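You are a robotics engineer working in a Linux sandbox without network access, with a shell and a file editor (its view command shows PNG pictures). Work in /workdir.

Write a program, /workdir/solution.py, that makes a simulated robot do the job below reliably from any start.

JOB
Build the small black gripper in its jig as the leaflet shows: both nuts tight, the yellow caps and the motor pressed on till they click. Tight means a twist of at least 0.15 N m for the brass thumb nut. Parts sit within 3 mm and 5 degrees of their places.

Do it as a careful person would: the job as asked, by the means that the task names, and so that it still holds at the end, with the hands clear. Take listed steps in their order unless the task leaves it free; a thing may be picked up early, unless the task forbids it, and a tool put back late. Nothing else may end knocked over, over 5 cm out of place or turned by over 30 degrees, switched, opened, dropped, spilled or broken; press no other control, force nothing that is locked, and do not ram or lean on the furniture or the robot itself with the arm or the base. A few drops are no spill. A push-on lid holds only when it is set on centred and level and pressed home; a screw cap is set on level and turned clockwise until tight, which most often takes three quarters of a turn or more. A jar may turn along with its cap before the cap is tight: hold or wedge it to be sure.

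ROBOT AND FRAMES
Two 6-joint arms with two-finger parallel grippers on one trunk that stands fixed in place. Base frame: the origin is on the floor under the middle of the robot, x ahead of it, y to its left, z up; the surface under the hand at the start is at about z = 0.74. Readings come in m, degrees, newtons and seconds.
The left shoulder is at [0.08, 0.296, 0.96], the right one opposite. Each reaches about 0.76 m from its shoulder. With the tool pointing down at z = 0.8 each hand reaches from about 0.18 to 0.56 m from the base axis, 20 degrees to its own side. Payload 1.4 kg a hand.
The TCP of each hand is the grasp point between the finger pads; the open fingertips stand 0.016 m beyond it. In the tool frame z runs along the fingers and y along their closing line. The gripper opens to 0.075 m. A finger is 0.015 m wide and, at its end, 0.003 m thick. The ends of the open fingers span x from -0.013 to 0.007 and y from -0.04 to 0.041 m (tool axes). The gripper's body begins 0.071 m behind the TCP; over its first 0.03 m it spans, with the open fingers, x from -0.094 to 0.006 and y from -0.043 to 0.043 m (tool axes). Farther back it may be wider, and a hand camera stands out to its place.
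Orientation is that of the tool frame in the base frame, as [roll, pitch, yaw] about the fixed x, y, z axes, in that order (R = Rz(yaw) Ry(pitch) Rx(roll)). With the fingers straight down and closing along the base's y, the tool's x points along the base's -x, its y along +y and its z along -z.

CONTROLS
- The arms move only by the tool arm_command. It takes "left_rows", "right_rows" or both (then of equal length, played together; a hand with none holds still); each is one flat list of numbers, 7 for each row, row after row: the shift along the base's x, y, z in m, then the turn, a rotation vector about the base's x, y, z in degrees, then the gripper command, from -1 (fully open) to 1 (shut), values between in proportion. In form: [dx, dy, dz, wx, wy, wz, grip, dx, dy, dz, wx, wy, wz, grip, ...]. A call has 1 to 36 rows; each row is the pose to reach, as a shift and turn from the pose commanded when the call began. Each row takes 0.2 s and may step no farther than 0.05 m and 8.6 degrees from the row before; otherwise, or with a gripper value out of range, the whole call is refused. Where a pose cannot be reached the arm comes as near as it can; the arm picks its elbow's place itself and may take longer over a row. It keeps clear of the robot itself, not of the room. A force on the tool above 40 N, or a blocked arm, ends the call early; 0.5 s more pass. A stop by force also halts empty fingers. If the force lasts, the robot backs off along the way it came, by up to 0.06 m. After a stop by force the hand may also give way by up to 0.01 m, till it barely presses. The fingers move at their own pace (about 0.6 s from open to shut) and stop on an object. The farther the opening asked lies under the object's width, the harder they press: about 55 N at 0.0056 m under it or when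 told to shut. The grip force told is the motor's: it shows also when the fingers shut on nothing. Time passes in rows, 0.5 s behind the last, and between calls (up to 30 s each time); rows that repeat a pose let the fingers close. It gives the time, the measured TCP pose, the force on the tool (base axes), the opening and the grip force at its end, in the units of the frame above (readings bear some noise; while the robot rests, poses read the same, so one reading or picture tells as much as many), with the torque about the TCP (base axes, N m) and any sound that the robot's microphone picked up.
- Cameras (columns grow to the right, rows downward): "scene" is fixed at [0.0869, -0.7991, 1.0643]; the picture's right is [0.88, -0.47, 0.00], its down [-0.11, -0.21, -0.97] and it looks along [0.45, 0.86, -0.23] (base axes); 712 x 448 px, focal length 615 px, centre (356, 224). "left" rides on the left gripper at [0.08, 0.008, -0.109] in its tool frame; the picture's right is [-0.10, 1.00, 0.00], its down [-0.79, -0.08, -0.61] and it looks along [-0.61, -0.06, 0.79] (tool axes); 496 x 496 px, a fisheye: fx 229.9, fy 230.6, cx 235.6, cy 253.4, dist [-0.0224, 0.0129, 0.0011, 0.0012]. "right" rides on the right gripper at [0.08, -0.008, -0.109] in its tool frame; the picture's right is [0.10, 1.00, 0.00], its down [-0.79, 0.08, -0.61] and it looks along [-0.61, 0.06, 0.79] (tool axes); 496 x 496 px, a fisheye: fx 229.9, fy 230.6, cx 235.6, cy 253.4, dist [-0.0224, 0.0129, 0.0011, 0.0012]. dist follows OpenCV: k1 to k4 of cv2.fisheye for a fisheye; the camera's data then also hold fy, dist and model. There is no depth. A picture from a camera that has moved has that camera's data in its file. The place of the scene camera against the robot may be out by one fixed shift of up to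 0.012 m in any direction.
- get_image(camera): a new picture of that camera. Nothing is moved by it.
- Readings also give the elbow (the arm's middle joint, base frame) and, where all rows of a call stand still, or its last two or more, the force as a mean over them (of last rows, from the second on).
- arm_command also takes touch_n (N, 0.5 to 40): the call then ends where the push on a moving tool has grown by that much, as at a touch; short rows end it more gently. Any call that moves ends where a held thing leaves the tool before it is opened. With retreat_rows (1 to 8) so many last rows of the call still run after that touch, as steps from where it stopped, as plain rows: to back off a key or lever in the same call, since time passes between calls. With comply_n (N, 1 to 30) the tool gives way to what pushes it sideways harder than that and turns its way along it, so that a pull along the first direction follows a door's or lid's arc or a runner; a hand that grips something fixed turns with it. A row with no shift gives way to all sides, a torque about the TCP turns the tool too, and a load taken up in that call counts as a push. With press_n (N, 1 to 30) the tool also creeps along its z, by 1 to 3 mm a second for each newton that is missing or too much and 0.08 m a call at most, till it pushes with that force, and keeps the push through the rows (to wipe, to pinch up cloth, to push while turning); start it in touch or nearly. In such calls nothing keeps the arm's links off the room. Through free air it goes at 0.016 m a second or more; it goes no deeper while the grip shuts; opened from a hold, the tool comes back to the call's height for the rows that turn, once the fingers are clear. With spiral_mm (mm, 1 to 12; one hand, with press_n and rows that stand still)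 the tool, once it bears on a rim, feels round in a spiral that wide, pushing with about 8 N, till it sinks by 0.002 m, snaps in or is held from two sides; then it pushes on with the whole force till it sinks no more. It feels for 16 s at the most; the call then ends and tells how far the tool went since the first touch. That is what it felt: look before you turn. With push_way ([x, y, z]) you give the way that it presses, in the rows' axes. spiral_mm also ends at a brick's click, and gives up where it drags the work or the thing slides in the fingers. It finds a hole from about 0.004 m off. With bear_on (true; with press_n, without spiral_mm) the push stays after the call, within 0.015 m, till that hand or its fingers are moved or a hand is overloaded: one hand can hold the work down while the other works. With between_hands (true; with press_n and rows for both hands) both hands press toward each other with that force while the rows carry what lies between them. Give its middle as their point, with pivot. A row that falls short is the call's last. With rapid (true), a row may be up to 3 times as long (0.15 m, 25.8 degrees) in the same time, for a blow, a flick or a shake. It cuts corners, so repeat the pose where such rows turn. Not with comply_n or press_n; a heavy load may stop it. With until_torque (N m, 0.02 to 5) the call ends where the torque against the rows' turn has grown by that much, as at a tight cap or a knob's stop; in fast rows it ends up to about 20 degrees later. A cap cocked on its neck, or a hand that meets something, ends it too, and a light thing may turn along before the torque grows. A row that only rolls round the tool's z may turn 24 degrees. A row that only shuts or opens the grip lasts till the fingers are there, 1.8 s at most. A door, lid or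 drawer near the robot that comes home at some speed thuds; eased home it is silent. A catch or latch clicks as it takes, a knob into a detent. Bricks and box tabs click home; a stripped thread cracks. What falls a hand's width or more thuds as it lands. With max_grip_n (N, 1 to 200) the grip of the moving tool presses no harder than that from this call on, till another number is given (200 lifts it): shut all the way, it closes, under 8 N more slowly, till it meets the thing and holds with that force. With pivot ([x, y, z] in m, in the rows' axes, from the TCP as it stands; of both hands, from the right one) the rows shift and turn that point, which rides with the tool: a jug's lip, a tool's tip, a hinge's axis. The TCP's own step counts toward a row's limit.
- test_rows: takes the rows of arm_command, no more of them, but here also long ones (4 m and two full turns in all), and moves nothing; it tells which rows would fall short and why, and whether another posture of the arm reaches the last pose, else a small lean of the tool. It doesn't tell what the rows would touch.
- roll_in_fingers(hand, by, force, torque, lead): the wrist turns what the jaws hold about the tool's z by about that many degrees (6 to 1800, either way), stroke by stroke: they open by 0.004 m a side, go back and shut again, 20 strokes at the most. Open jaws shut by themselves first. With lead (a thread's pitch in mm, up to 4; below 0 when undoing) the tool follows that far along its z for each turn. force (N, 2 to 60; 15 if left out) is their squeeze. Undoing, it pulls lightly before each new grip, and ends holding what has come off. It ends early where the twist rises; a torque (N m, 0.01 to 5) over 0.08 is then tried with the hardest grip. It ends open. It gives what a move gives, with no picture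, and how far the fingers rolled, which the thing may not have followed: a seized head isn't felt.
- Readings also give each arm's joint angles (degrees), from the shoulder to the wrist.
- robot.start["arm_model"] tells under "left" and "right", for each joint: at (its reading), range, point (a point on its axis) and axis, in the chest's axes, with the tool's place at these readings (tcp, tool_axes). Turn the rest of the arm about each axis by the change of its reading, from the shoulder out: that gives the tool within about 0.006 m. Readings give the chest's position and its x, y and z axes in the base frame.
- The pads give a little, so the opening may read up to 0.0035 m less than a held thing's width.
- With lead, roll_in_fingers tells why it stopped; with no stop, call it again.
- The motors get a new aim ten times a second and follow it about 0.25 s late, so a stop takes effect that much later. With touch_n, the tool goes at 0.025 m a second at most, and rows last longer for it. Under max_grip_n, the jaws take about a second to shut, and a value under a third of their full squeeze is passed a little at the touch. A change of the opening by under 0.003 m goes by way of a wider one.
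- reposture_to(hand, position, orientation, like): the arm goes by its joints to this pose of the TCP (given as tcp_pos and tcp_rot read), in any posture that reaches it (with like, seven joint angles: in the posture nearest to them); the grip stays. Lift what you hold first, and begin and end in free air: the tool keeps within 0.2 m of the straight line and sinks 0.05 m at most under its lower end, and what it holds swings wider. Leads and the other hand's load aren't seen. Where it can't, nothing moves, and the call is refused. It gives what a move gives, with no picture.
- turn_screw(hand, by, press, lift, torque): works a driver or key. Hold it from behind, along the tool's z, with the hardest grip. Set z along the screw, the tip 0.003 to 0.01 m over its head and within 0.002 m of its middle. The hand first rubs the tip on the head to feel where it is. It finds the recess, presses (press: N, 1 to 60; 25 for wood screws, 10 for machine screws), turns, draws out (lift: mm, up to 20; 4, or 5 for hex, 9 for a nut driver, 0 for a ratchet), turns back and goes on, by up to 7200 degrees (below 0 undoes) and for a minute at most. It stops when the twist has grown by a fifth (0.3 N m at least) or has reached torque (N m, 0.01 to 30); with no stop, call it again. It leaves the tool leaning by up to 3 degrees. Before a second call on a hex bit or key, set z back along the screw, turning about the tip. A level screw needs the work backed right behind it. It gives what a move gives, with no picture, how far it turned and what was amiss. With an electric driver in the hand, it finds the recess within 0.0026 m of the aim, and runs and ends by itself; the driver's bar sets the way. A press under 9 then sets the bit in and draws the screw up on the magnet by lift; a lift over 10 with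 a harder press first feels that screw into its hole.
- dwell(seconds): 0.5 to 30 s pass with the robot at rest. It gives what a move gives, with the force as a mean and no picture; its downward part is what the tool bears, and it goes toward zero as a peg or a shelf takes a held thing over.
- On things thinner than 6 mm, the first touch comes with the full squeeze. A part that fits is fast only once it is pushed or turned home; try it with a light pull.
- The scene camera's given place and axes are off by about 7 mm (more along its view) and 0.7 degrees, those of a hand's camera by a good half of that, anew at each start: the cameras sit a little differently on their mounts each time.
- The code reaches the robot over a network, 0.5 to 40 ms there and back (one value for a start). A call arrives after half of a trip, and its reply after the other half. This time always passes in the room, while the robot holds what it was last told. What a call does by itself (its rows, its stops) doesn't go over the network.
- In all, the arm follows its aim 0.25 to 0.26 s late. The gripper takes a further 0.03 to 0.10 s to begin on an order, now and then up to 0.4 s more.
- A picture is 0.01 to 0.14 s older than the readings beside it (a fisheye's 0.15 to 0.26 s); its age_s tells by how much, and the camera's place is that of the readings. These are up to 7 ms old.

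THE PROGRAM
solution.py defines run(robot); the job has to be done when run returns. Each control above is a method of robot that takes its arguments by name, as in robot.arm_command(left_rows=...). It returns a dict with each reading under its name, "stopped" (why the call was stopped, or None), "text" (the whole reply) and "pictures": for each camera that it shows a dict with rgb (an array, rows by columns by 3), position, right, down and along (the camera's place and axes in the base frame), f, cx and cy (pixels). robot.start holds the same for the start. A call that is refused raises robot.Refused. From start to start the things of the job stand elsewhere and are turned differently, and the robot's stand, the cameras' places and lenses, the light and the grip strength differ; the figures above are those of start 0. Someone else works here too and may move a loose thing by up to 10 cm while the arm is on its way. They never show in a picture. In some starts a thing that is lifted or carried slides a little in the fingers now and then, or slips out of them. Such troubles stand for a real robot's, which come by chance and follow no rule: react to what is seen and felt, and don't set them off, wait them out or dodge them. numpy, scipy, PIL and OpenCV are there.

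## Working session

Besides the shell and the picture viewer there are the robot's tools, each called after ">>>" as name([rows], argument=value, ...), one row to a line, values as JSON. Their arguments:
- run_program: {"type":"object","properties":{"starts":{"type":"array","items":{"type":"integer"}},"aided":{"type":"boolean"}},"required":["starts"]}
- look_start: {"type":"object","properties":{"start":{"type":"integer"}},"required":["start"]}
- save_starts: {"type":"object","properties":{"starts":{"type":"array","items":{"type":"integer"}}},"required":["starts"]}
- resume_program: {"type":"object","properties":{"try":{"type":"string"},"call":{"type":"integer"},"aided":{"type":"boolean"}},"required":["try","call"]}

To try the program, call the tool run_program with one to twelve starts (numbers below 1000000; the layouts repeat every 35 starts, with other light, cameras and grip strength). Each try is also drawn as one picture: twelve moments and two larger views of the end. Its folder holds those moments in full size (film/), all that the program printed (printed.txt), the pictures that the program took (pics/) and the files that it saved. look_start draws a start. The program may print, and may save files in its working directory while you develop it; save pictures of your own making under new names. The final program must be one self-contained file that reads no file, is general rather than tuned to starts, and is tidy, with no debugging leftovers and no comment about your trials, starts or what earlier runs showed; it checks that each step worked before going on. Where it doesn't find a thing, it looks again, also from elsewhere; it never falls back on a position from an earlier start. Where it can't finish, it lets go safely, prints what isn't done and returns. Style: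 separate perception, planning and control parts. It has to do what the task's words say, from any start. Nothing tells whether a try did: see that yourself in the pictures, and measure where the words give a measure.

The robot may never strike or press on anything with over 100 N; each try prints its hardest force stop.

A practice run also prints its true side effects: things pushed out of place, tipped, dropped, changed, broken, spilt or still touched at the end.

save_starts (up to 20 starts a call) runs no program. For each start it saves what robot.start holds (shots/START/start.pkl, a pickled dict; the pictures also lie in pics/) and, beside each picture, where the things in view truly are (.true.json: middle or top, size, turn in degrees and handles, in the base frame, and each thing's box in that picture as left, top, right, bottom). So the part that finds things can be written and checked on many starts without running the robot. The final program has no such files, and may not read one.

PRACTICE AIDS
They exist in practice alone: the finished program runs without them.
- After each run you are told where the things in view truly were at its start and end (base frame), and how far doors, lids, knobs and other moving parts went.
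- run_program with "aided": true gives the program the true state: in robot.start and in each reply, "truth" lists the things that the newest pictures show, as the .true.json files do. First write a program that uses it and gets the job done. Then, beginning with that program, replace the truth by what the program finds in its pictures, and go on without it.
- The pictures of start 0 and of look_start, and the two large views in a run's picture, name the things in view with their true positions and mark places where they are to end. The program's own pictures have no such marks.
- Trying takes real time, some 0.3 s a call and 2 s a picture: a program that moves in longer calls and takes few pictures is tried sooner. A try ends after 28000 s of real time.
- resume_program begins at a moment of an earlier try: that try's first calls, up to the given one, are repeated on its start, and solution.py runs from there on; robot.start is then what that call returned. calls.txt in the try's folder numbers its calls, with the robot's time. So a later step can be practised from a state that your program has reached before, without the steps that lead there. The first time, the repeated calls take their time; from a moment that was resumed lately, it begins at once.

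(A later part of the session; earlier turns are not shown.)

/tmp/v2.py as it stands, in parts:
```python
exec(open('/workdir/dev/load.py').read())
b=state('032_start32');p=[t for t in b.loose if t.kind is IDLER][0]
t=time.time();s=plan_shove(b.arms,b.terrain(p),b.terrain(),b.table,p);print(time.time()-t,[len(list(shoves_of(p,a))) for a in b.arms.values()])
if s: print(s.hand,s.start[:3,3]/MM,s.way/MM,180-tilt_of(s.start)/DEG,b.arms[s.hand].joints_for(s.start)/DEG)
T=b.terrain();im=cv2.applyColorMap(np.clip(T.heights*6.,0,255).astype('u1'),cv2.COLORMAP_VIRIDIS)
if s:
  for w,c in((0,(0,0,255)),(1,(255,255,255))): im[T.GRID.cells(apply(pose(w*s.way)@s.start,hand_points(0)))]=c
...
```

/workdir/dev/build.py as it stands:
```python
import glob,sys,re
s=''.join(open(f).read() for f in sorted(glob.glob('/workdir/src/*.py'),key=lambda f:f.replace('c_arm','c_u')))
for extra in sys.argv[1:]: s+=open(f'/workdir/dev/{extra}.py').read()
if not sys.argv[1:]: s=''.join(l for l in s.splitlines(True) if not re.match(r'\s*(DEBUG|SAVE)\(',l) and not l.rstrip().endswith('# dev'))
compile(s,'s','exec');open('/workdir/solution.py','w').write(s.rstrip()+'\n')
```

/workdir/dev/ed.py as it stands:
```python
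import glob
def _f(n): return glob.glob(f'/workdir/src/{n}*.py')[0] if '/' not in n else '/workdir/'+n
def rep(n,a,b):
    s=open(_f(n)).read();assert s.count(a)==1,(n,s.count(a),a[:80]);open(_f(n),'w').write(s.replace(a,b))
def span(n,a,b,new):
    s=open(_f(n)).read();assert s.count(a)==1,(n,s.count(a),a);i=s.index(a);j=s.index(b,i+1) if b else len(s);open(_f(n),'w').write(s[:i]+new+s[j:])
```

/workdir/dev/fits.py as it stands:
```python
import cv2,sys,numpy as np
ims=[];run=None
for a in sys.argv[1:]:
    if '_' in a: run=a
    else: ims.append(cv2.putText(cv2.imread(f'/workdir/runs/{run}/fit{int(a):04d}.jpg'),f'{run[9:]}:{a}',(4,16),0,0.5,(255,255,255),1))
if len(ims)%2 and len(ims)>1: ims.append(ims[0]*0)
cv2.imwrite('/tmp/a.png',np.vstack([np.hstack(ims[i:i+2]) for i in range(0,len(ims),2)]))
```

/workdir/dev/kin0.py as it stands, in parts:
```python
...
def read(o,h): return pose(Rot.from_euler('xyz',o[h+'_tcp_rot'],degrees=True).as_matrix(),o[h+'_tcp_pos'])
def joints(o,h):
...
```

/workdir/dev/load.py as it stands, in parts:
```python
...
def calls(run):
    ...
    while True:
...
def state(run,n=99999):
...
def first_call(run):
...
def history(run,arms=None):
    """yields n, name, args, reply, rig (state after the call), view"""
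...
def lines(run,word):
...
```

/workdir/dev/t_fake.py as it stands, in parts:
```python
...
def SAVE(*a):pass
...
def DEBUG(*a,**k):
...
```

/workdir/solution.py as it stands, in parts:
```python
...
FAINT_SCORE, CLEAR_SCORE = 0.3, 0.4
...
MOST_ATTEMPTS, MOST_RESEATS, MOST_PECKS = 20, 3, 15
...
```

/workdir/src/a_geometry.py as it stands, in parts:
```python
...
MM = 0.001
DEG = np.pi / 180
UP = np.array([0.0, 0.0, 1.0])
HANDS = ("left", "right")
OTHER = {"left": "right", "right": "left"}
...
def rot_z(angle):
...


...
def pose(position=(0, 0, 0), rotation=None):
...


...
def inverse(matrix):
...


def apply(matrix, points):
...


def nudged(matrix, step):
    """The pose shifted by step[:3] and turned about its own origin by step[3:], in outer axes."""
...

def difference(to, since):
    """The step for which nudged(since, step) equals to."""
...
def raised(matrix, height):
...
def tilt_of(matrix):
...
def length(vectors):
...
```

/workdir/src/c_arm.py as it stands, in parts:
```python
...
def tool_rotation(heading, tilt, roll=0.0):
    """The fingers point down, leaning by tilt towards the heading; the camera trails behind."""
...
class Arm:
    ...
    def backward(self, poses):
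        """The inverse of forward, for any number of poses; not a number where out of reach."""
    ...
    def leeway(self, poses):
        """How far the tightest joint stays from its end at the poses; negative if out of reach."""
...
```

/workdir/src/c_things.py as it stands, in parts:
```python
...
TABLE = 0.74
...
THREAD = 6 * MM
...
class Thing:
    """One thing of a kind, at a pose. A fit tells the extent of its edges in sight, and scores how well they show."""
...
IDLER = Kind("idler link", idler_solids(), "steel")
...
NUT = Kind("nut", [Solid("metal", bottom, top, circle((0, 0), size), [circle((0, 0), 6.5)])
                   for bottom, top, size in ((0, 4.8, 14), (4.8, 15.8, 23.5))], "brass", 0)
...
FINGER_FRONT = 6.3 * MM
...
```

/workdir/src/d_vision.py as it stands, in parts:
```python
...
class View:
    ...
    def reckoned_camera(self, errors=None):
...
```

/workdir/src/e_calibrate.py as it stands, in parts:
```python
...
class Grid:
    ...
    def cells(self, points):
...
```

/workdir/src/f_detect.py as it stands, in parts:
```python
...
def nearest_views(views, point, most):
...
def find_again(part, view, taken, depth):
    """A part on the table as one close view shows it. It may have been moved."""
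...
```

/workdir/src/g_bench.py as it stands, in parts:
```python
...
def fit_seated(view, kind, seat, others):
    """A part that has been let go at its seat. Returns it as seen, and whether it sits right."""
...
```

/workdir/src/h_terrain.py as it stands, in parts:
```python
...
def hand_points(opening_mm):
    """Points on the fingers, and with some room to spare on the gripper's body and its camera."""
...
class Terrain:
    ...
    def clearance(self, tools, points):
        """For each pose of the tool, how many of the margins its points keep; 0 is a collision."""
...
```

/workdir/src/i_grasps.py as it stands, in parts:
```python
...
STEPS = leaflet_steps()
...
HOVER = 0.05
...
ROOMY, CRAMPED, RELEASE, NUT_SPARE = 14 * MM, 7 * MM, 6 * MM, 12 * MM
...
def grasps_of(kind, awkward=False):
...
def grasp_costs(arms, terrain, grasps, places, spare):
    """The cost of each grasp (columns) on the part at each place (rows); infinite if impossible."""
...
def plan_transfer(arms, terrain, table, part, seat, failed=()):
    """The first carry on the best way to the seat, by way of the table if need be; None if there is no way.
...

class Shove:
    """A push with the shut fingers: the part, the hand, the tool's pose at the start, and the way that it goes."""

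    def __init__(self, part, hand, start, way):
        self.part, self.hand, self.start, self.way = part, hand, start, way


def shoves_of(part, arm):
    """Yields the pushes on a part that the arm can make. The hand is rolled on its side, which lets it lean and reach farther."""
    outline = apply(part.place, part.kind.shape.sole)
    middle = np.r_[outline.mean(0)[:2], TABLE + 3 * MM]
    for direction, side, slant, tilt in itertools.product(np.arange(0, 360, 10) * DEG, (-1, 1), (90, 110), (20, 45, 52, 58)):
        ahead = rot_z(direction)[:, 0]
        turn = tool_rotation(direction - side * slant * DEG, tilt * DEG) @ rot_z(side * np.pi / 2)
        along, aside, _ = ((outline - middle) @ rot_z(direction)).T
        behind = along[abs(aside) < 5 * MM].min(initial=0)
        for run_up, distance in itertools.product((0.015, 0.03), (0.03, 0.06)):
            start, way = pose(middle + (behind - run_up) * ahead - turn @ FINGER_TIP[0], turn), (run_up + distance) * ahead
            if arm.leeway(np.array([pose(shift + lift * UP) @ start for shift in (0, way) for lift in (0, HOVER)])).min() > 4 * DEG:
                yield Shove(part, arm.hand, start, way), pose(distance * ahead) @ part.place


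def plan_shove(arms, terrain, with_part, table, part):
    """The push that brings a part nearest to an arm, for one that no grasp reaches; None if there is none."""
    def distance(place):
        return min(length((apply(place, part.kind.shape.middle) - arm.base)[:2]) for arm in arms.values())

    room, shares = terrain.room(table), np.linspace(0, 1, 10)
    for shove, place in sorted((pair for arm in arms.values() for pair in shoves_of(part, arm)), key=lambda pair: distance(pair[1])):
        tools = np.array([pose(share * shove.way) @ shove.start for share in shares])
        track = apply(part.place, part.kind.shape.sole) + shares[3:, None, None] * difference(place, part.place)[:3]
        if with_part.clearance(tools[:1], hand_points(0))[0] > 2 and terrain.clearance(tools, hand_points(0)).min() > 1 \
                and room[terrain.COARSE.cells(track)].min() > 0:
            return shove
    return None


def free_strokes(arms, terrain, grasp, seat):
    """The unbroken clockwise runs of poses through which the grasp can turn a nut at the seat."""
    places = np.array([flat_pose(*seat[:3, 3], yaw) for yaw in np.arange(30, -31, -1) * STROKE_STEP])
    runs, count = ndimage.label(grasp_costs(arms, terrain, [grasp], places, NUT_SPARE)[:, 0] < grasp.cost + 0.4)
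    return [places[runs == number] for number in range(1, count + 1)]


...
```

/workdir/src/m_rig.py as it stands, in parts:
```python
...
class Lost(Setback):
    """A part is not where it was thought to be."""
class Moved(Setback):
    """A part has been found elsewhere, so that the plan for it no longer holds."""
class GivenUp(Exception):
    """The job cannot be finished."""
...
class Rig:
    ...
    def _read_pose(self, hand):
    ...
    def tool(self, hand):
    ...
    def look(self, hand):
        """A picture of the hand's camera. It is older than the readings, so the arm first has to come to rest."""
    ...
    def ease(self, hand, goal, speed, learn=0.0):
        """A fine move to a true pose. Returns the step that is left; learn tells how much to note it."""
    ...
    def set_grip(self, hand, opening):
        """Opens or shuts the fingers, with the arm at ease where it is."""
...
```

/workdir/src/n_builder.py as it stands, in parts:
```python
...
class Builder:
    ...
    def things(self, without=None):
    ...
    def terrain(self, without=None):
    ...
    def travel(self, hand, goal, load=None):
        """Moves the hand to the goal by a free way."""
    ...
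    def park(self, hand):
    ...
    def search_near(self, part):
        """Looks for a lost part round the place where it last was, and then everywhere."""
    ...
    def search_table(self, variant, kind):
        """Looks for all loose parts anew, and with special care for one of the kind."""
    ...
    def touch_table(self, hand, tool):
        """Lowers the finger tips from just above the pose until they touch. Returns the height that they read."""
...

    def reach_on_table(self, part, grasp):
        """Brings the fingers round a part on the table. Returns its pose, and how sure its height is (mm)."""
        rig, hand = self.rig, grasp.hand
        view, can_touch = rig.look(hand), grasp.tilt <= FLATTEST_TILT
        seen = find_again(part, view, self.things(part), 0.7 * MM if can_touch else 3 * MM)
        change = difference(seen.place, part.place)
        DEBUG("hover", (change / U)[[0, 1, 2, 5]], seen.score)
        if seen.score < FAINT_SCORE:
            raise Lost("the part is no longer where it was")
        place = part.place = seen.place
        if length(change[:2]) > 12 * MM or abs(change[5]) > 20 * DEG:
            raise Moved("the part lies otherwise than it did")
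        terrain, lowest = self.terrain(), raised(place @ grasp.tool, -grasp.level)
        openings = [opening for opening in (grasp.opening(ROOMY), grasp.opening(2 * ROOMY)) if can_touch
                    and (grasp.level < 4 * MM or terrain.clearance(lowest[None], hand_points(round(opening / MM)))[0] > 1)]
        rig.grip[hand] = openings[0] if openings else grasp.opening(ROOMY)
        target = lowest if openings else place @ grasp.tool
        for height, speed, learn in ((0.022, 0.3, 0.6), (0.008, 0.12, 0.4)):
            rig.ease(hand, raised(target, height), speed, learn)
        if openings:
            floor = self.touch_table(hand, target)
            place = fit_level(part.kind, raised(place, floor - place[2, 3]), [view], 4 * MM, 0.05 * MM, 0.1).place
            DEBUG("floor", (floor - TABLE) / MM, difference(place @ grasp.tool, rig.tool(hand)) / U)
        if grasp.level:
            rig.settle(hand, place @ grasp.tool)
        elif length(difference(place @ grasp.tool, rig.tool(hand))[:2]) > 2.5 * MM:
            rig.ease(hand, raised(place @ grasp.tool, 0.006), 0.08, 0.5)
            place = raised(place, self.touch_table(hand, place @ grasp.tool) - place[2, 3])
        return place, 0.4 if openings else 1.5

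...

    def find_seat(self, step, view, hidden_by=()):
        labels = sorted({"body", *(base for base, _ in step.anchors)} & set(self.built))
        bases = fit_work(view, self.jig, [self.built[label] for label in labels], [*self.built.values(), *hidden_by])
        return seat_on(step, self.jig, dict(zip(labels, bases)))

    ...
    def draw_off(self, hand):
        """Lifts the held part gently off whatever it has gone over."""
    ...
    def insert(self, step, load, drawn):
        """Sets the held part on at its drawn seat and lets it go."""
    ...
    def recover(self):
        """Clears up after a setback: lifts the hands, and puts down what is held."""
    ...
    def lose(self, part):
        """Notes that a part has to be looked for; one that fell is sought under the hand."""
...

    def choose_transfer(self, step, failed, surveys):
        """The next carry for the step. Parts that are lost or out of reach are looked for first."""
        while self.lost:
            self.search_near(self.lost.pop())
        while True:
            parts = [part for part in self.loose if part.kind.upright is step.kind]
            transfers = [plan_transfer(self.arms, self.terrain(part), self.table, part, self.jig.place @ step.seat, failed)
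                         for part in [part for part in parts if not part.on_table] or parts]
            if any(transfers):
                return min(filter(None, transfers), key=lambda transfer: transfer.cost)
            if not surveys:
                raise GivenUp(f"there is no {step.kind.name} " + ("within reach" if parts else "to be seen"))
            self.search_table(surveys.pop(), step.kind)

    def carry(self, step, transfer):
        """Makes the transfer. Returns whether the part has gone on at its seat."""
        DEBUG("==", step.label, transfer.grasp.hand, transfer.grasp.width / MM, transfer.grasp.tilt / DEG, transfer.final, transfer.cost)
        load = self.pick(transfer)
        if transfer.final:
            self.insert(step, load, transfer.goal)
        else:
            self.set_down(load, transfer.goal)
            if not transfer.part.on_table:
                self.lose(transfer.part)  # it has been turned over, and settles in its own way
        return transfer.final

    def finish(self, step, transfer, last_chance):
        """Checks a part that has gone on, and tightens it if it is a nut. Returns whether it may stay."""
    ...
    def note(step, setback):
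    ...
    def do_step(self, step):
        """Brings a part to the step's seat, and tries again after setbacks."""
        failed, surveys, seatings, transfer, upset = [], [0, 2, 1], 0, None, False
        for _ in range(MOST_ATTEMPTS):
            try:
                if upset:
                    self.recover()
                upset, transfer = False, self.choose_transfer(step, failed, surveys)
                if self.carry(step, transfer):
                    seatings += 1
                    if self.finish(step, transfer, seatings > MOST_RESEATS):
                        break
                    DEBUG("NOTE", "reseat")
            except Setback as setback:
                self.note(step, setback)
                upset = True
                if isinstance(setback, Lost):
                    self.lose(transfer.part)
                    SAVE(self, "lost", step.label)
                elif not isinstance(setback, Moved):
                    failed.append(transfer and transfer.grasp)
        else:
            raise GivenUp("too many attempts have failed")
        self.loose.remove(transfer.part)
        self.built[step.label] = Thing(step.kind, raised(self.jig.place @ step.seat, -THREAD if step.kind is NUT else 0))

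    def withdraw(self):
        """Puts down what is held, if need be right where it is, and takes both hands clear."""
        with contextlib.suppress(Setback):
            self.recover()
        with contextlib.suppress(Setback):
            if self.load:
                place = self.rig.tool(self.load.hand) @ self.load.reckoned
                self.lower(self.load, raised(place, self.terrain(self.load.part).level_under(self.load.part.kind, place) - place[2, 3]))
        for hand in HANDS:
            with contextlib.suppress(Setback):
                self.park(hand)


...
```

View /tmp/a.png

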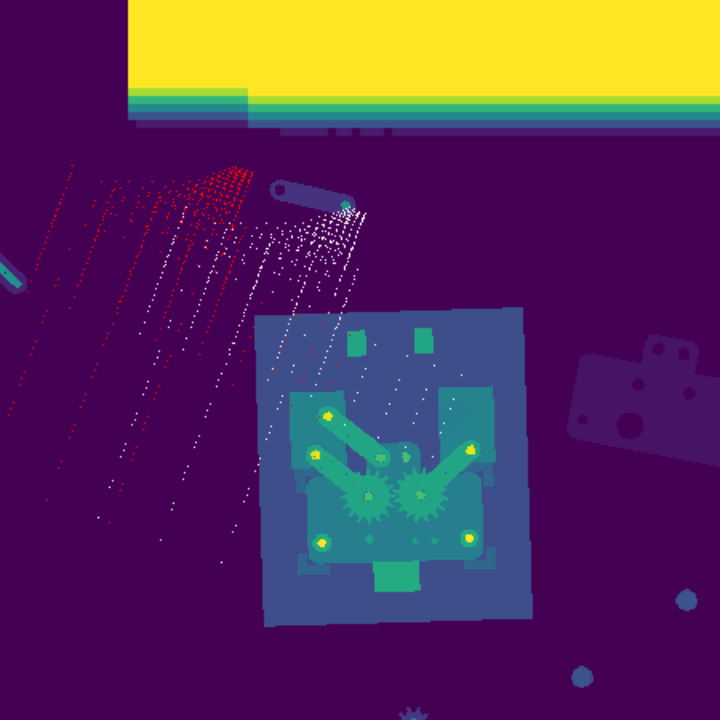

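```bash
cd /workdir && cat > /tmp/e1.py <<'E'
import sys;sys.path.insert(0,'/workdir/dev')
from ed import *
span('i_grasps','class Shove','def free_strokes(','''class Shove:
    """A push with the shut fingers: the tool's pose at the start, the way that it goes, and the way that the part goes."""

    def __init__(self, part, hand, start, way, shift):
        self.part, self.hand, self.start, self.way, self.shift = part, hand, start, way, shift


def shoves_of(part, arm):
    """Yields the pushes on a part that the arm can make. The hand is rolled on its side, so that it can lean and reach farther."""
    outline = apply(part.place, part.kind.shape.sole)
    middle, pushing_point = np.r_[outline.mean(0)[:2], TABLE + 5 * MM], np.array([FINGER_FRONT, 0, 12.5 * MM])
    for direction, side, slant, tilt in itertools.product(np.arange(0, 360, 10) * DEG, (-1, 1), (90, 110), (20, 45, 52, 58)):
        ahead = rot_z(direction)[:, 0]
        turn = tool_rotation(direction - side * slant * DEG, tilt * DEG) @ rot_z(side * np.pi / 2)
        along, aside, _ = ((outline - middle) @ rot_z(direction)).T
        touch = pose(middle + along[abs(aside) < 5 * MM].min(initial=0) * ahead - turn @ pushing_point, turn)
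        for run_up, distance in itertools.product((0.015, 0.03), (0.03, 0.06)):
            start, way = pose(-run_up * ahead) @ touch, (run_up + distance) * ahead
            if arm.leeway(np.array([pose(step + lift * UP) @ start for step in (0, way) for lift in (0, HOVER)])).min() > 5 * DEG:
                yield Shove(part, arm.hand, start, way, distance * ahead)


def plan_shove(arms, terrain, with_part, table, part):
    """For a part that no grasp reaches, the push that leaves it easiest to grasp; None if there is none."""
    @functools.lru_cache(maxsize=None)
    def cost(*shift):
        middle = part.middle + shift
        places = [pose(middle, rot_z(turn * DEG)) @ pose(-part.middle) @ part.place for turn in (-40, 0, 40)]
        costs = grasp_costs(arms, terrain, grasps_of(part.kind), places, ROOMY).min(1)
        return np.minimum(costs, 8).mean() + 50 * min(length((middle - arm.base)[:2]) for arm in arms.values())

    def is_free(shove):
        tools = np.array([pose(share * shove.way) @ shove.start for share in np.linspace(0, 1, 12)])
        track = apply(part.place, part.kind.shape.sole) + np.linspace(0.3, 1, 8)[:, None, None] * shove.shift
        return with_part.clearance(tools[:1], hand_points(0))[0] > 2 and terrain.clearance(tools, hand_points(0)).min() > 2 \\
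            and room[terrain.COARSE.cells(track)].min() > 0

    room = terrain.room(table)
    shoves = [shove for arm in arms.values() for shove in shoves_of(part, arm)] if part.on_table and grasps_of(part.kind) else []
    return min(filter(is_free, shoves), key=lambda shove: cost(*shove.shift), default=None)


''')
rep('n_builder','''    def find_seat(self''','''    def shove(self, shove):
        """Pushes a part across the table with the shut fingers."""
        rig, hand, part = self.rig, shove.hand, shove.part
        DEBUG("== shove", hand, 0.0, 180 - tilt_of(shove.start) / DEG, shove.way / MM)
        self.park(OTHER[hand])
        rig.set_grip(hand, 0.0)
        self.travel(hand, raised(shove.start, HOVER))
        before = part.middle
        self.spot(part, rig.look(hand), 0.7 * MM)
        start = pose(part.middle - before) @ shove.start
        for height, speed, learn in ((0.022, 0.3, 0.6), (0.008, 0.12, 0.4)):
            rig.ease(hand, raised(start, height), speed, learn)
        self.touch_table(hand, start)
        start[2, 3] = rig.tool(hand)[2, 3] + MM
        for share in (1 / 3, 2 / 3, 1):
            rig.ease(hand, pose(share * shove.way) @ start, 0.12)
            DEBUG("push", difference(rig.tool(hand), pose(share * shove.way) @ start) / U, rig.reading[hand + "_wrist_force"])
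        self.draw_off(hand)
        part.place = pose(shove.shift) @ part.place
        self.lose(part)

    def find_seat(self''')
rep('n_builder','''    def reach_on_table(self, part, grasp):''','''    def spot(self, part, view, depth):
        """Notes where a close view shows a part on the table, and makes sure that the plan for it still holds."""
        seen = find_again(part, view, self.things(part), depth)
        change = difference(seen.place, part.place)
        DEBUG("hover", (change / U)[[0, 1, 2, 5]], seen.score)
        if seen.score < FAINT_SCORE:
            raise Lost("the part is no longer where it was")
        part.place = seen.place
        if length(change[:2]) > 12 * MM or abs(change[5]) > 20 * DEG:
            raise Moved("the part lies otherwise than it did")

    def reach_on_table(self, part, grasp):''')
span('n_builder','        seen = find_again(part, view, self.things(part), 0.7 * MM if','        terrain, lowest =','''        self.spot(part, view, 0.7 * MM if can_touch else 3 * MM)
        place = part.place
''')
span('n_builder','    def choose_transfer','    def carry','''    def choose_move(self, step, failed, surveys):
        """The next carry for the step, or else a push. Parts that are lost or out of reach are looked for first."""
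        while self.lost:
            self.search_near(self.lost.pop())
        while True:
            parts = [part for part in self.loose if part.kind.upright is step.kind]
            transfers = [plan_transfer(self.arms, self.terrain(part), self.table, part, self.jig.place @ step.seat, failed)
                         for part in [part for part in parts if not part.on_table] or parts]
            if any(transfers):
                return min(filter(None, transfers), key=lambda transfer: transfer.cost)
            for part in parts:
                shove = plan_shove(self.arms, self.terrain(part), self.terrain(), self.table, part)
                if shove:
                    return shove
            if not surveys:
                raise GivenUp(f"there is no {step.kind.name} " + ("within reach" if parts else "to be seen"))
            self.search_table(surveys.pop(), step.kind)

''')
span('n_builder','        failed, surveys, seatings','    def withdraw','''        failed, surveys, seatings, move, upset = [], [0, 2, 1], 0, None, False
        for _ in range(MOST_ATTEMPTS):
            try:
                if upset:
                    self.recover()
                upset, move = False, self.choose_move(step, failed, surveys)
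                if isinstance(move, Shove):
                    self.shove(move)
                elif self.carry(step, move):
                    seatings += 1
                    if self.finish(step, move, seatings > MOST_RESEATS):
                        break
                    DEBUG("NOTE", "reseat")
            except Setback as setback:
                self.note(step, setback)
                upset = True
                if isinstance(setback, Lost):
                    self.lose(move.part)
                    SAVE(self, "lost", step.label)
                elif isinstance(move, Transfer) and not isinstance(setback, Moved):
                    failed.append(move.grasp)
        else:
            raise GivenUp("too many attempts have failed")
        self.loose.remove(move.part)
        self.built[step.label] = Thing(step.kind, raised(self.jig.place @ step.seat, -THREAD if step.kind is NUT else 0))

''')
E
python /tmp/e1.py; python /tmp/v2.py; cat dev/x1.py; grep -n choose_transfer dev/*.py; grep SAVED runs/032_start32/log.txt | tail -2; grep SAVED runs/032_start118/log.txt | tail -2; python dev/build.py x1 harness
```

```text
0.7117717266082764 [66, 57]
left [733.21  51.73 752.7 ] [-25.65 -70.48   0.  ] 52.0 [-17.59  90.21  26.34  10.19   4.6  -89.87]
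def experiment(b):
    for step in STEPS.values():
        if step.label not in b.built: b.do_step(step); SAVE(b, step.label)
    b.withdraw(); DEBUG("NOTE", "DONE")
158 SAVED right gear link t=226
204 SAVED left idler link t=302
650 SAVED lost t=1008
677 SAVED lost t=1051
```

```bash
cd /workdir && cat > /tmp/v4.py <<'E'
exec(open('/workdir/dev/load.py').read())
b=state('032_start32');p=[t for t in b.loose if t.kind is IDLER][0]
for i in range(4):
    tr=plan_transfer(b.arms,b.terrain(p),b.table,p,b.jig.place@STEPS['right idler link'].seat)
    if tr: print('transfer',tr.grasp.hand,tr.grasp.tilt/DEG,tr.grasp.width,tr.cost);break
    s=plan_shove(b.arms,b.terrain(p),b.terrain(),b.table,p);print(p.middle/MM,s.hand,s.shift/MM);p.place=pose(s.shift)@p.place
E
python /tmp/v4.py
```

```text
[726.     3.9  750.56] left [-20.52 -56.38   0.  ]
transfer right 50.0 0.0058 9.209220074904957
```

>>> resume_program(try="032_start32", call=204, aided=true)

```text
start 32: the program ran to its end; ended at 2576 s after 1284 calls; force stops 0; side effects: none; picture: runs/033_start32/film.png
truly, at the start (base frame, m): gripper body middle [0.533, 0.119, 0.758], turned -94.0 degrees; brass gear link middle [0.393, 0.32, 0.752], turned -16.0 degrees; idler link middle [0.717, -0.019, 0.752], turned -102.0 degrees; left gripper finger middle [0.704, 0.184, 0.753], turned 135.0 degrees; finger pad middle [0.511, 0.36, 0.748], turned 39.0 degrees; steel gear link middle [0.317, -0.409, 0.752], turned -65.0 degrees; idler link middle [0.416, -0.322, 0.752], turned 165.0 degrees; right gripper finger middle [0.638, -0.354, 0.753], turned 110.0 degrees; finger pad middle [0.501, -0.306, 0.748], turned 133.0 degrees; drive pinion middle [0.387, -0.073, 0.751], turned -56.0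 degrees; gear sensor middle [0.318, -0.03, 0.744], turned 81.0 degrees; gripper cover middle [0.584, -0.234, 0.743], turned -103.0 degrees; pin cap middle [0.523, 0.403, 0.746], turned 179.0 degrees; pin cap middle [0.363, 0.061, 0.746], turned -112.0 degrees; brass thumb nut middle [0.669, -0.424, 0.748], turned 95.0 degrees; pin cap middle [0.413, -0.179, 0.746], turned 111.0 degrees
truly, at the end (base frame, m): gripper body middle [0.516, -0.064, 0.767], turned -90.0 degrees; brass gear link middle [0.54, -0.037, 0.77], turned 48.0 degrees; idler link middle [0.567, -0.089, 0.77], turned -51.0 degrees; left gripper finger middle [0.595, -0.03, 0.779], turned -89.0 degrees; finger pad middle [0.624, -0.087, 0.782], turned -90.0 degrees; steel gear link middle [0.539, -0.093, 0.77], turned -51.0 degrees; idler link middle [0.567, -0.041, 0.77], turned 48.0 degrees; right gripper finger middle [0.593, -0.1, 0.779], turned -92.0 degrees; finger pad middle [0.625, -0.044, 0.782], turned 90.0 degrees; drive pinion middle [0.499, -0.061, 0.772], turned 65.0 degrees; gear sensor middle [0.501, -0.083, 0.762], turned 89.0 degrees; gripper cover middle [0.526, -0.065, 0.78], turned -90.0 degrees; pin cap middle [0.581, -0.026, 0.781], turned 149.0 degrees; pin cap middle [0.558, -0.017, 0.781], turned -142.0 degrees; brass thumb nut middle [0.669, -0.424, 0.748], turned 95.0 degrees; pin cap middle [0.556, -0.113, 0.781], turned 102.0 degrees
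right idler link: the fingers missed the part
right idler link: a pose is out of reach
right idler link: a pose is out of reach
cover: the part does not go on
cover: the part does not go on
cover: the part does not go on
cover: a pose is out of reach
cover: the part does not go on
cover: the part does not go on
cover: the part has not stayed in its seat
thin reach" if parts else "to be seen"))
<run_path>.GivenUp: there is no cover to be seen

real 4011 cpu 436
```

```bash
cd /workdir; dev/lg 033_start32 204 700 | grep -v "stir\|held\|watch\|touch\|SAVED" | cut -c1-150 | head -90
```

```text
204 resumed /workdir/runs/032_start32/state0204.pkl .32
204 == shove left .00 52.00 [-25.7 -70.5 0]
209 hover [-2.1 1.1 0 2.2] .62
215 push [.6 2.5 -.2 .1 -.1 .1] [3.5, -.7, -1.7]
216 push [2.6 .4 4.3 -.2 -.5 .2] [.5, 1.0, -.2]
217 push [2.2 -.5 4.8 -.5 -.5 .1] [-7.6, 4.7, 2.4]
227 search .59 [716.2 -32.6 751.2] .70 [0 0 1.0] TRUE [-9.2 -23.4 .8 -1.0 0]
227 == right idler link right 5.80 57.00 False 25.06
231 hover [4.0 -1.6 -.6 .1] .50
236 shut .00
240 setback the fingers missed the part
279 NOTE resurvey 0
279 == right idler link right 5.80 60.00 False 30.46
285 hover [9.6 1.0 .5 -.7] .50
285 setback a pose is out of reach
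287 == right idler link right 5.80 60.00 False 38.03
290 hover [1.9 1.3 .1 .4] .52
290 setback a pose is out of reach
324 NOTE resurvey 0
324 == right idler link right 5.80 60.00 False 38.98
329 hover [2.4 1.3 -.7 -.8] .52
338 shut 4.40 [-1.1 0 -3.3 0 .5 0] [-2.3 .2 -3.7 .3 1.4 0] .57 TRUE [-12.0 -22.3 2.9 -1.5 1.0]
342 set [1.3 2.6 .7 .4 -.3 .2] 4.40
346 == right idler link left 13.00 35.00 True 3.61
350 hover [1.3 2.0 -.4 .8] .77
354 floor 1.21 [.9 2.9 0 .3 -.3 -.3]
360 shut 12.00 [-.3 0 0 0 .1 0] [.7 -.2 .1 0 -.3 -.3] .70 TRUE [.1 -12.2 -.7 -1.6 0]
370 peck [0 0 0] [-.3 0 .8]
377 seated [.2 -.8 -.6 -.1 .2 2.0] .65 True TRUE [-10.6 -19.1 .5 -.2 0]
378 == sensor right 24.00 17.00 True 1.69
382 hover [.4 2.0 -.9 -.1] .72
386 floor .64 [-1.8 -.6 0 -.1 -.1 -.1]
389 shut 23.20 [-1.7 0 -.1 0 -.1 0] [-.3 .1 -.9 -.1 -.3 .3] .43 TRUE [-8.4 -12.6 .1 -2.4 0]
399 peck [0 0 0] [.1 .7 -.4]
406 seated [-.5 .3 .5 0 -.5 .9] .65 True TRUE [-11.0 -17.2 0 -2.8 0]
407 == pinion right 8.00 17.00 True 1.09
410 hover [.4 1.3 .1 .3] .41
414 floor .30 [-.2 -.3 10.5 -.1 -.1 0]
419 shut 7.60 [-.4 0 .6 0 0 0] [-.5 -.2 .8 .1 0 -.2] .32 TRUE [-9.1 -13.6 -.2 -1.4 0]
429 peck [0 0 0] [-1.6 .3 1.1]
436 seated [-.3 -.5 1.3 0 -.4 -.5] .61 True TRUE [-9.7 -17.7 .2 -1.8 0]
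437 == left finger left 14.00 45.00 False 4.71
441 hover [-1.9 1.4 -1.1 .1] .52
445 floor .06 [-3.5 0 0 0 .2 -.1]
451 shut 12.80 [-1.7 0 -.3 0 .5 0] [.5 0 -.4 -.4 -.2 .5] .64 TRUE [-2.4 -24.7 .4 -2.5 2.0]
455 set [-.1 .9 .1 .3 .1 -.2] 12.80
459 == left finger left 14.80 30.00 True 1.84
462 hover [-1.1 -3.8 -.3 -.7] .57
466 floor .42 [.6 .4 0 0 0 .2]
469 shut 14.00 [-.4 0 -.1 0 0 0] [.4 -.1 -.4 -.1 .2 -.4] .50 TRUE [-.7 -12.6 .5 -1.7 0]
479 peck [0 0 0] [-.5 -.1 3.9]
486 seated [1.8 -.9 -1.9 .1 .1 .6] .52 True TRUE [-9.0 -19.8 .2 -1.2 0]
487 == right finger right 14.80 45.00 False 3.71
491 hover [-1.1 .6 -.8 -.2] .52
495 floor .56 [-2.7 -.8 0 0 .3 .2]
501 shut 14.00 [-1.4 0 -.1 0 .4 0] [.2 -.8 -.7 0 -.8 -1.1] .45 TRUE [-21.1 -20.8 .9 -.2 0]
505 set [-.2 2.2 .9 1.1 .3 -.1] 14.00
509 == right finger right 14.80 24.00 True 1.47
512 hover [-2.3 -1.0 -.9 .8] .59
516 floor 1.00 [.5 2.4 0 .1 -.2 -.1]
519 shut 14.20 [-2.5 0 .1 0 .2 0] [-1.9 .3 -.1 .2 .5 .3] .50 TRUE [-17.9 -12.2 -.2 -1.1 0]
529 peck [0 0 0] [-1.8 -.4 3.6]
536 seated [3.0 1.3 -2.5 -.2 .4 .4] .59 True TRUE [-11.2 -19.8 .2 -1.1 0]
537 == left idler cap left 13.60 35.00 True 1.82
541 hover [-1.7 -.8 -.1 0] .67
545 floor .49 [-.5 .4 2.0 .3 -.3 0]
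549 shut 12.80 [-.5 0 1.0 0 -.2 0] [-.4 -.2 1.2 0 0 0] .62 TRUE [6.7 -18.0 .1 179.0 0]
559 peck [0 0 0] [-.1 -.1 1.1]
560 [t=852] heard: snap
564 == left gear cap left 13.60 30.00 True 1.54
567 hover [-.9 2.0 .1 0] .67
571 floor .73 [-1.1 .1 2.0 .1 0 0]
578 shut 12.60 [.3 0 .3 0 -.1 0] [.4 0 .2 -.1 .2 0] .52 TRUE [-4.5 -14.2 .1 -111.9 0]
588 peck [0 0 0] [2.9 -.5 7.0]
592 [t=900] heard: snap
592 peck [-1.0 0 0] [-1.0 .1 -.8]
596 == right idler cap right 13.60 30.00 True 1.54
600 hover [.4 -.2 -.3 0] .65
604 floor .73 [-2.2 0 2.0 0 0 .1]
609 shut 12.60 [-.5 0 -.2 0 0 0] [-.6 .2 -.6 -.1 .3 0] .40 TRUE [-59.9 51.6 -.7 111.2 0]
619 [t=938] heard: snap
619 peck [0 0 0] [-.4 -.4 -.1]
623 == right gear cap right 13.60 24.00 True 1.29
626 hover [.3 .2 -.1 0] .63
630 floor .14 [-.5 -.2 2.0 -.1 -.2 0]
634 shut 12.60 [0 0 .8 0 -.3 0] [.1 .2 .5 -.1 -.1 0] .46 TRUE [-13.9 -15.2 .8 111.0 0]
644 [t=972] heard: snap
644 peck [0 0 0] [-.2 0 .1]
648 == left pad right 15.00 40.00 True 2.60
651 hover [0 1.8 -1.4 -.2] .59
```

```bash
cd /workdir && cat > dev/track.py <<'E'
exec(open('/workdir/dev/load.py').read())
run,name,a,z=sys.argv[1],sys.argv[2],int(sys.argv[3]),int(sys.argv[4]);last=None
for n,(nm,k,o) in enumerate(calls(run),first_call(run)):
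    T=[t for t in o.get('truth') or [] if name in t['name']]
    if a<=n<=z and T:
        v=np.r_[np.array(T[0]['centre'])/MM,T[0]['tilt']]
        if last is None or abs(v-last).max()>1.5: print(n,nm,v,T[0]['yaw']);last=v
E
python dev/track.py 033_start32 pinion 430 1500; dev/lg 033_start32 700 900 | grep -v "held\|touch\|SAVED\|stir" | awk '/== cover/{p=1} p' | cut -c1-170 | head -24
```

```text
430 arm_command [503. -50. 769.   0.] -18.0
693 arm_command [500. -62. 772.  22.] 72.0
922 arm_command [500. -61. 772.  20.] 66.0
923 arm_command [500. -61. 772.  22.] 67.0
986 arm_command [500. -62. 772.  20.] 66.0
987 arm_command [499. -61. 772.  22.] 66.0
1111 arm_command [499. -61. 772.  20.] 65.0
1112 arm_command [499. -60. 772.  22.] 65.0
1133 arm_command [499. -61. 772.  20.] 65.0
1134 arm_command [499. -61. 772.  22.] 66.0
781 == cover right 54.00 24.00 True 1.46
784 hover [.6 .4 -1.0 -.6] .69
788 floor -.04 [1.0 -1.7 -.1 0 -.2 .2]
791 shut 53.00 [-1.9 0 0 0 -.1 0] [-1.0 0 -.9 -.3 .2 0] .66 TRUE [-17.5 -19.6 1.2 -1.9 0]
796 watch [-.2 .1 -1.5 -.3 .3 0] TRUE [-11.4 -19.3 1.6 -1.6 0] seat [-.7 .1 -.3] cam [-1.5 .1 .1]
799 watch [-.6 0 -1.3 -.5 .2 .2] TRUE [-11.3 -19.2 1.6 -1.8 1.0] seat [-1.2 0 -.3] cam [-1.3 .5 .3]
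801 peck [0 0 0] [1.1 .3 15.7]
805 peck [-1.0 0 0] [.5 -.1 15.3]
809 peck [1.5 0 0] [1.7 .7 15.4]
813 peck [-2.0 0 0] [.6 .5 14.6]
817 peck [.5 -1.0 0] [-.2 -1.5 17.8]
821 watch [-.8 -.6 -1.0 -.5 .4 .7] TRUE [-11.1 -20.4 1.1 -2.8 0] seat [-1.2 .2 -.5] cam [-.7 -.6 0]
823 peck [.5 1.0 0] [-1.0 2.0 16.8]
827 peck [3.0 0 0] [2.8 .1 17.3]
831 peck [-2.0 1.0 0] [-2.7 1.3 17.5]
835 peck [-1.5 -1.5 0] [-.9 0 14.9]
839 peck [2.0 1.0 0] [1.4 .7 17.3]
843 watch [-2.0 -.9 -1.0 -.7 .3 1.1] TRUE [-11.5 -17.6 1.3 -2.9 0] seat [-.7 .3 -.5] cam [-1.1 .3 .6]
845 peck [-3.5 -.5 0] [-3.0 -.4 17.8]
849 peck [2.0 -1.5 0] [1.9 -1.1 17.4]
853 peck [-.5 1.5 -.5] [.1 2.7 16.9]
857 peck [0 -.5 1.0] [.9 .5 15.7]
861 peck [0 -.5 -1.0] [.3 -1.2 15.3]
861 setback the part does not go on
```

```bash
cd /workdir && dev/lg 033_start32 648 781 | grep -v "held\|touch\|SAVED\|stir\|watch" | cut -c1-110; cat > /tmp/v5.py <<'E'
exec(open('/workdir/dev/load.py').read())
run='033_start32';b=state(run,690);P=b.built['pinion'];top=apply(P.place,[0,0,0.0215]);last=0
for n,name,k,o,rig,v in history(run):
    if n>695: break
    T=[t for t in o.get('truth') or [] if 'pinion' in t['name']]
    if T and n<693: last=n
    if n>436 and name=='arm_command':
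        for h in HANDS:
            q=apply(inverse(rig.tool(h)),top);d=length(hand_points(30)-q).min()
            if d<0.014: print(n,h,(q/MM).round(),round(d/MM),o[h+'_wrist_force'],len(T))
print(last)
E
python /tmp/v5.py | tail -40
```

```text
648 == left pad right 15.00 40.00 True 2.60
651 hover [0 1.8 -1.4 -.2] .59
655 floor 1.17 [-3.4 -2.8 2.0 0 .3 -.3]
660 shut 14.00 [-.2 0 .9 0 -.1 0] [0 -.2 .1 0 0 -.4] .58 TRUE [-17.3 -15.4 -.4 -.8 0]
670 peck [0 0 0] [-1.9 -2.3 3.3]
678 seated [3.0 -.3 -1.3 0 -.4 .2] .75 False TRUE [-7.8 -21.5 .7 -1.8 0]
678 NOTE reseat
678 == left pad right 15.00 40.00 False 4.60
681 perched [.9 .1 -.4 -.3 -1.1 .3] .79 TRUE [-11.5 -21.3 2.4 -2.2 0]
689 shut 14.00 [-.4 0 1.0 0 -.1 0] [-.8 0 1.0 -.1 .5 -.1] .56 TRUE [-16.6 -21.8 2.4 -1.2 0]
695 set [-.4 0 -.3 .2 .2 0] 14.00
699 == left pad right 15.00 40.00 True 2.60
702 hover [-1.5 -.8 -1.1 .3] .63
706 floor 1.48 [-.1 -5.0 2.0 -.3 0 -.1]
710 shut 14.00 [-1.2 0 -.2 0 .1 0] [-.1 -.1 -.9 0 .3 -.3] .56 TRUE [-8.1 -12.6 .2 -1.9 0]
720 peck [0 0 0] [-2.0 -1.9 6.8]
728 seated [3.1 -.6 -1.0 0 -.5 .7] .72 True TRUE [-7.3 -21.2 .7 -1.8 0]
729 == right pad left 15.00 10.00 False 3.16
733 hover [-1.9 -.8 -1.1 -.6] .73
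737 floor -.52 [-1.3 .8 2.0 0 -.1 -.1]
741 shut 14.00 [-.3 0 -.4 0 -.1 0] [-.3 0 -.9 -.1 -.4 .2] .43 TRUE [3.8 -17.8 2.0 -2.7 0]
745 set [-.1 0 -2.4 .1 .3 0] 14.00
749 == right pad right 15.00 40.00 True 2.15
753 hover [0 5.5 -1.0 .5] .66
757 floor 1.29 [-.3 -4.6 2.0 0 -.2 -.1]
762 shut 14.00 [-.6 0 -.7 0 0 0] [.6 0 -1.2 0 .1 -.4] .60 TRUE [-6.9 -12.6 .2 -2.1 0]
772 peck [0 0 0] [-1.5 -.4 4.6]
780 seated [1.7 -.3 -1.1 -.1 -.5 .3] .74 True TRUE [-8.4 21.8 .7 -1.8 0]
781 == cover right 54.00 24.00 True 1.46
692
```

```bash
cd /workdir && cat dev/aims.py; cat > /tmp/v5.py <<'E'
exec(open('/workdir/dev/load.py').read())
run='033_start32';b=state(run,690);P=b.built['pinion'];top=apply(P.place,[0,0,0.0215]);h='right';arm=b.arms[h]
for n,name,k,o,rig,v in history(run):
    if n>696: break
    if n>689 and name=='arm_command':
        print(n,(rig.tool(h)[:3,3]/MM).round(),(rig.joints[h]/DEG).round(),o['text'].split('\n')[0],(apply(inverse(rig.tool(h)),top)/MM).round())
        if n==693:
            for r in np.array(k[h+'_rows']).reshape(-1,7):
                j=arm.backward(nudged(prev,r[:6]*(1,1,1,DEG,DEG,DEG)));t=arm.tool(j);q=apply(inverse(t),top)
                print('   ',(t[:3,3]/MM).round(),(q/MM).round(),round(length(hand_points(14)-q).min()/MM),'camlow',((apply(t,hand_points(14)[-24:])[:,2].min()-top[2])/MM).round())
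    prev=rig._read_pose(h)
print(top/MM)
E
python /tmp/v5.py | tail -40
```

```text
exec(open('/workdir/dev/load.py').read())
def aims(run):
    aim=None
    for n,name,k,o,rig,v in history(run):
        if aim is None: aim=dict(rig.aim)
        routes={}
        for h in HANDS:
            if h+'_rows' in k:
                r=np.array(k[h+'_rows']).reshape(-1,7)
                routes[h]=np.array([nudged(aim[h],q[:6]*(1,1,1,DEG,DEG,DEG)) for q in r]); aim[h]=routes[h][-1]
                if o['stopped'] or 'out of reach' in o['text']: aim[h]=rig._read_pose(h)
        yield n,name,k,o,rig,v,routes,aim
if __name__=='__main__':
  for n,name,k,o,rig,v,routes,aim in aims('028_start83'):
    if n>545: break
    if n in (489,498,537,538,542):
        print(n); print(rig.arms['right'].backward(routes['right'])[-7:]/DEG); print('got',rig.joints['right']/DEG,o['right_joint angles'],difference(rig._read_pose('right'),aim['right'])/U)
        print([l for l in o['text'].split('\n') if not l.startswith(('left_','right_','chest'))])
690 [636. -21. 789.] [27. 74. 37. 35. 17. 15.] time_s: 1035.6 [ 99.  -5. -74.]
691 [635. -20. 805.] [27. 74. 32. 39. 17. 16.] time_s: 1039.5 [110.  -6. -61.]
692 [632. -23. 825.] [27. 76. 24. 48. 17. 16.] time_s: 1041.2 [121.  -3. -41.]
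693 [325. -13. 799.] [ 37.  25. 124.   9. -31. -48.] time_s: 1045.8 [  22. -189.    1.]
    [627. -19. 824.] [117.  -2. -38.] 62 camlow 57.0
    [616. -12. 821.] [109.   0. -31.] 67 camlow 58.0
    [604.  -6. 819.] [100.   0. -24.] 73 camlow 59.0
    [592.  -1. 817.] [ 91.  -1. -18.] 80 camlow 60.0
    [578.   4. 815.] [ 81.  -3. -12.] 75 camlow 60.0
    [563.   8. 813.] [72. -8. -6.] 65 camlow 60.0
    [547.  11. 811.] [ 62. -14.  -1.] 56 camlow 59.0
    [531.  14. 809.] [ 53. -22.   3.] 47 camlow 59.0
    [513.  16. 807.] [ 44. -32.   6.] 43 camlow 57.0
    [495.  16. 805.] [ 36. -43.   9.] 44 camlow 56.0
    [476.  16. 803.] [ 29. -57.  11.] 51 camlow 53.0
    [456.  16. 801.] [ 24. -72.  12.] 63 camlow 51.0
    [436.  14. 799.] [ 20. -89.  12.] 78 camlow 47.0
    [415.  12. 797.] [  17. -107.   10.] 91 camlow 44.0
    [393.   8. 795.] [  17. -126.    8.] 105 camlow 39.0
    [370.   4. 793.] [  19. -147.    4.] 121 camlow 35.0
    [347.  -1. 791.] [  23. -168.   -1.] 139 camlow 29.0
    [332.  -4. 790.] [  27. -181.   -4.] 149 camlow 26.0
    [328.  -5. 790.] [  28. -185.   -6.] 153 camlow 25.0
    [328.  -5. 790.] [  28. -185.   -6.] 153 camlow 25.0
694 [332.  -3. 770.] [ 38.  31. 124.   1. -31. -48.] time_s: 1047.5 [  15. -181.  -26.]
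695 [332.  -4. 757.] [ 37.  34. 124.  -2. -32. -48.] time_s: 1049.4 [   6. -181.  -36.]
696 [331.  -3. 757.] [ 37.  34. 124.  -2. -32. -48.] time_s: 1050.5 [   7. -181.  -36.]
[512.76 -31.56 779.5 ]
```

```bash
cd /workdir && cat > /tmp/v6.py <<'E'
exec(open('/workdir/dev/load.py').read())
run='033_start32';last={}
for n,(nm,k,o) in enumerate(calls(run),first_call(run)):
    if n>720: break
    if n==693: print([l for l in o['text'].split('\n') if not l.startswith(('left_','chest'))])
    for t in o.get('truth') or []:
        if t['name'] in('drive pinion','brass gear link','gripper body','gear sensor') and n>430:
            v=np.r_[np.array(t['centre'])/MM,t['tilt'],t['yaw']]
            if t['name'] not in last or abs(v-last[t['name']]).max()>(.5 if n>685 else 2.5): print(n,t['name'],v,t['size']);last[t['name']]=v
E
python /tmp/v6.py | tail -30; sed -n 690,696p runs/033_start32/calls.txt | cut -c1-200; python dev/fits.py 033_start32 678 718
```

```text
431 gripper body [516. -66. 767.   0. -90.] [0.11, 0.093, 0.035]
431 brass gear link [540. -38. 770.   0.  49.] [0.066, 0.035, 0.024]
431 drive pinion [503. -50. 769.   0. -18.] [0.023, 0.023, 0.022]
431 gear sensor [500. -84. 762.   0.  89.] [0.024, 0.014, 0.008]
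686 gear sensor [500. -83. 762.   0.  89.] [0.024, 0.014, 0.008]
691 brass gear link [539. -37. 770.   0.  50.] [0.066, 0.035, 0.024]
['time_s: 1045.8', 'right_tcp_pos: [0.3219, -0.029, 0.7941]', 'right_tcp_rot: [177.2, 37.5, -89.8]', 'right_wrist_force: [-1.8, -0.6, 0.0]', 'right_moment: [-0.08, 0.01, -0.01]', 'right_gripper_width: 0.014', 'right_grasp_force: 53.2', 'right_joint angles: [37.1, 25.2, 0.0, 123.5, 9.0, 58.9, -47.8]', 'right_elbow: [0.165, -0.2201, 1.199]', "right joints allow a turn about the tool's z of: [170.0, -70.0]"]
693 gripper body [516. -65. 767.   0. -90.] [0.11, 0.093, 0.035]
693 drive pinion [500. -62. 772.  22.  72.] [0.023, 0.023, 0.022]
690 1035.6 s arm_command
691 1039.5 s arm_command
692 1041.2 s arm_command
693 1045.8 s arm_command
694 1047.5 s arm_command
695 1049.4 s arm_command
696 1050.5 s arm_command
```

```bash
cd /workdir && cat > dev/t_review.py <<'E'
exec(open('/workdir/dev/load.py').read())
def DEBUG(*a,**k): pass
D=collections.defaultdict(list)
for run in sys.argv[1:]:
    ns={n for n,_ in lines(run,'seated')}
    for n,name,k,o,rig,v in history(run):
        if n not in ns: continue
        b=state(run,n+1)
        if 'cover' in b.built or n>790: break
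        if 'left idler link' not in b.built: continue
        for label in('right idler link','sensor','pinion','right finger','left pad','right pad'):
            st=STEPS[label];seat=b.jig.place@st.seat
            if not all(x in b.built or x=='jig' for x,_ in st.anchors) or (label in('right idler link',) and 'right finger' in b.built) or (label=='right finger' and 'right idler cap' in b.built): continue
            if not nearest_views([v],apply(seat,st.kind.shape.middle),1): continue
            v.camera=v.reckoned_camera();seat=b.find_seat(st,v)
            seen,right=fit_seated(v,st.kind,seat,[b.jig]+[t for l,t in b.built.items() if l!=label])
            there=label in b.built and not(run=='033_start32' and label=='pinion' and n>693) and not(run=='032_start30' and 'idler' in label)
            D[st.kind.name,there].append(round(seen.score*100))
for k in sorted(D): print(k,sorted(D[k]))
E
(python dev/t_review.py 033_start32 032_start31 032_start33 032_start30 > /tmp/o1.txt &  python dev/t_review.py 032_start34 032_start121 032_start122 032_start118 > /tmp/o2.txt; wait); cat /tmp/o1.txt /tmp/o2.txt | tr -d ,
```

```text
('idler link' False) [26 28 30 37 39 39 46]
('idler link' True) [57 58 60 63 65 65 67 68 69 72 74]
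('pad' False) [8 12 13 14 16 17 18 20 21 21 21 23 75]
('pad' True) [65 68 69 72 74 76 76 78 83]
('pinion' False) [8 8 10 10 11 11 11 13 13 14]
('pinion' True) [54 59 60 61 62 62 63 66 67 67 68 68]
('right finger' False) [14 14 15 15 16 16 16 17 18 18 19 20]
('right finger' True) [53 54 57 59]
('sensor' False) [9 9 10 14 15 19 23]
('sensor' True) [55 60 62 65 66 67 69 69 69 70 70 71 73 74 78 81]
('idler link' False) [30 31 33 36]
('idler link' True) [62 63 64 65 65 67 68 69 70 71 71 71 74 75 75]
('pad' False) [13 13 15 16 16 16 17 17 18 18 19 21 23 25 28]
('pad' True) [63 71 72 76 78 79 80 80 80 80 83 84]
('pinion' False) [10 10 11 11 12 12 12 12 13 13 14 16]
('pinion' True) [61 61 62 64 64 65 65 66 66 69 69 69]
('right finger' False) [13 15 16 16 16 16 16 17 19 21 21 30]
('right finger' True) [54 55 55 61]
('sensor' False) [8 12 13 14 15 17 19 19]
('sensor' True) [61 62 65 67 68 68 69 71 74 75 77 79 79 84 84 85]
```

```bash
cd /workdir && for d in runs/02[4-9]* runs/03*; do awk -v d=${d:5} '/ == /{if(p)print d,p,o; p="";o=""; if($NF>8 && $3!="shove") p=$0} / shut |setback/{if(p)o=o" "$2" "$3" "$4" "$5}' $d/log.txt | cut -c1-130; done
```

```text
028_start78 253 == left finger left 6.00 50.00 False 9.31  shut 5.10 [ 1.1
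028_start80 847 == motor left 26.60 57.00 False 18.27  shut 25.70 [ 0.7
028_start83 487 == right pad right 30.00 52.00 False 13.35  setback the part is setback a pose is
028_start83 497 == right pad right 30.00 52.00 False 14.76  shut 30.70 [-3.7 0.0
028_start89 175 == right idler link left 5.80 40.00 False 8.79  shut 4.80 [ 0.8
032_start118 535 == right pad right 30.00 52.00 False 13.17  setback the part is
032_start118 582 == right pad right 30.00 52.00 False 13.05  shut 30.40 [-5.6 0.0
033_start32 227 == right idler link right 5.80 57.00 False 25.06  shut 0.00   setback the fingers missed
033_start32 279 == right idler link right 5.80 60.00 False 30.46  setback a pose is
033_start32 287 == right idler link right 5.80 60.00 False 38.03  setback a pose is
033_start32 324 == right idler link right 5.80 60.00 False 38.98  shut 4.40 [-1.1 -0.0
```

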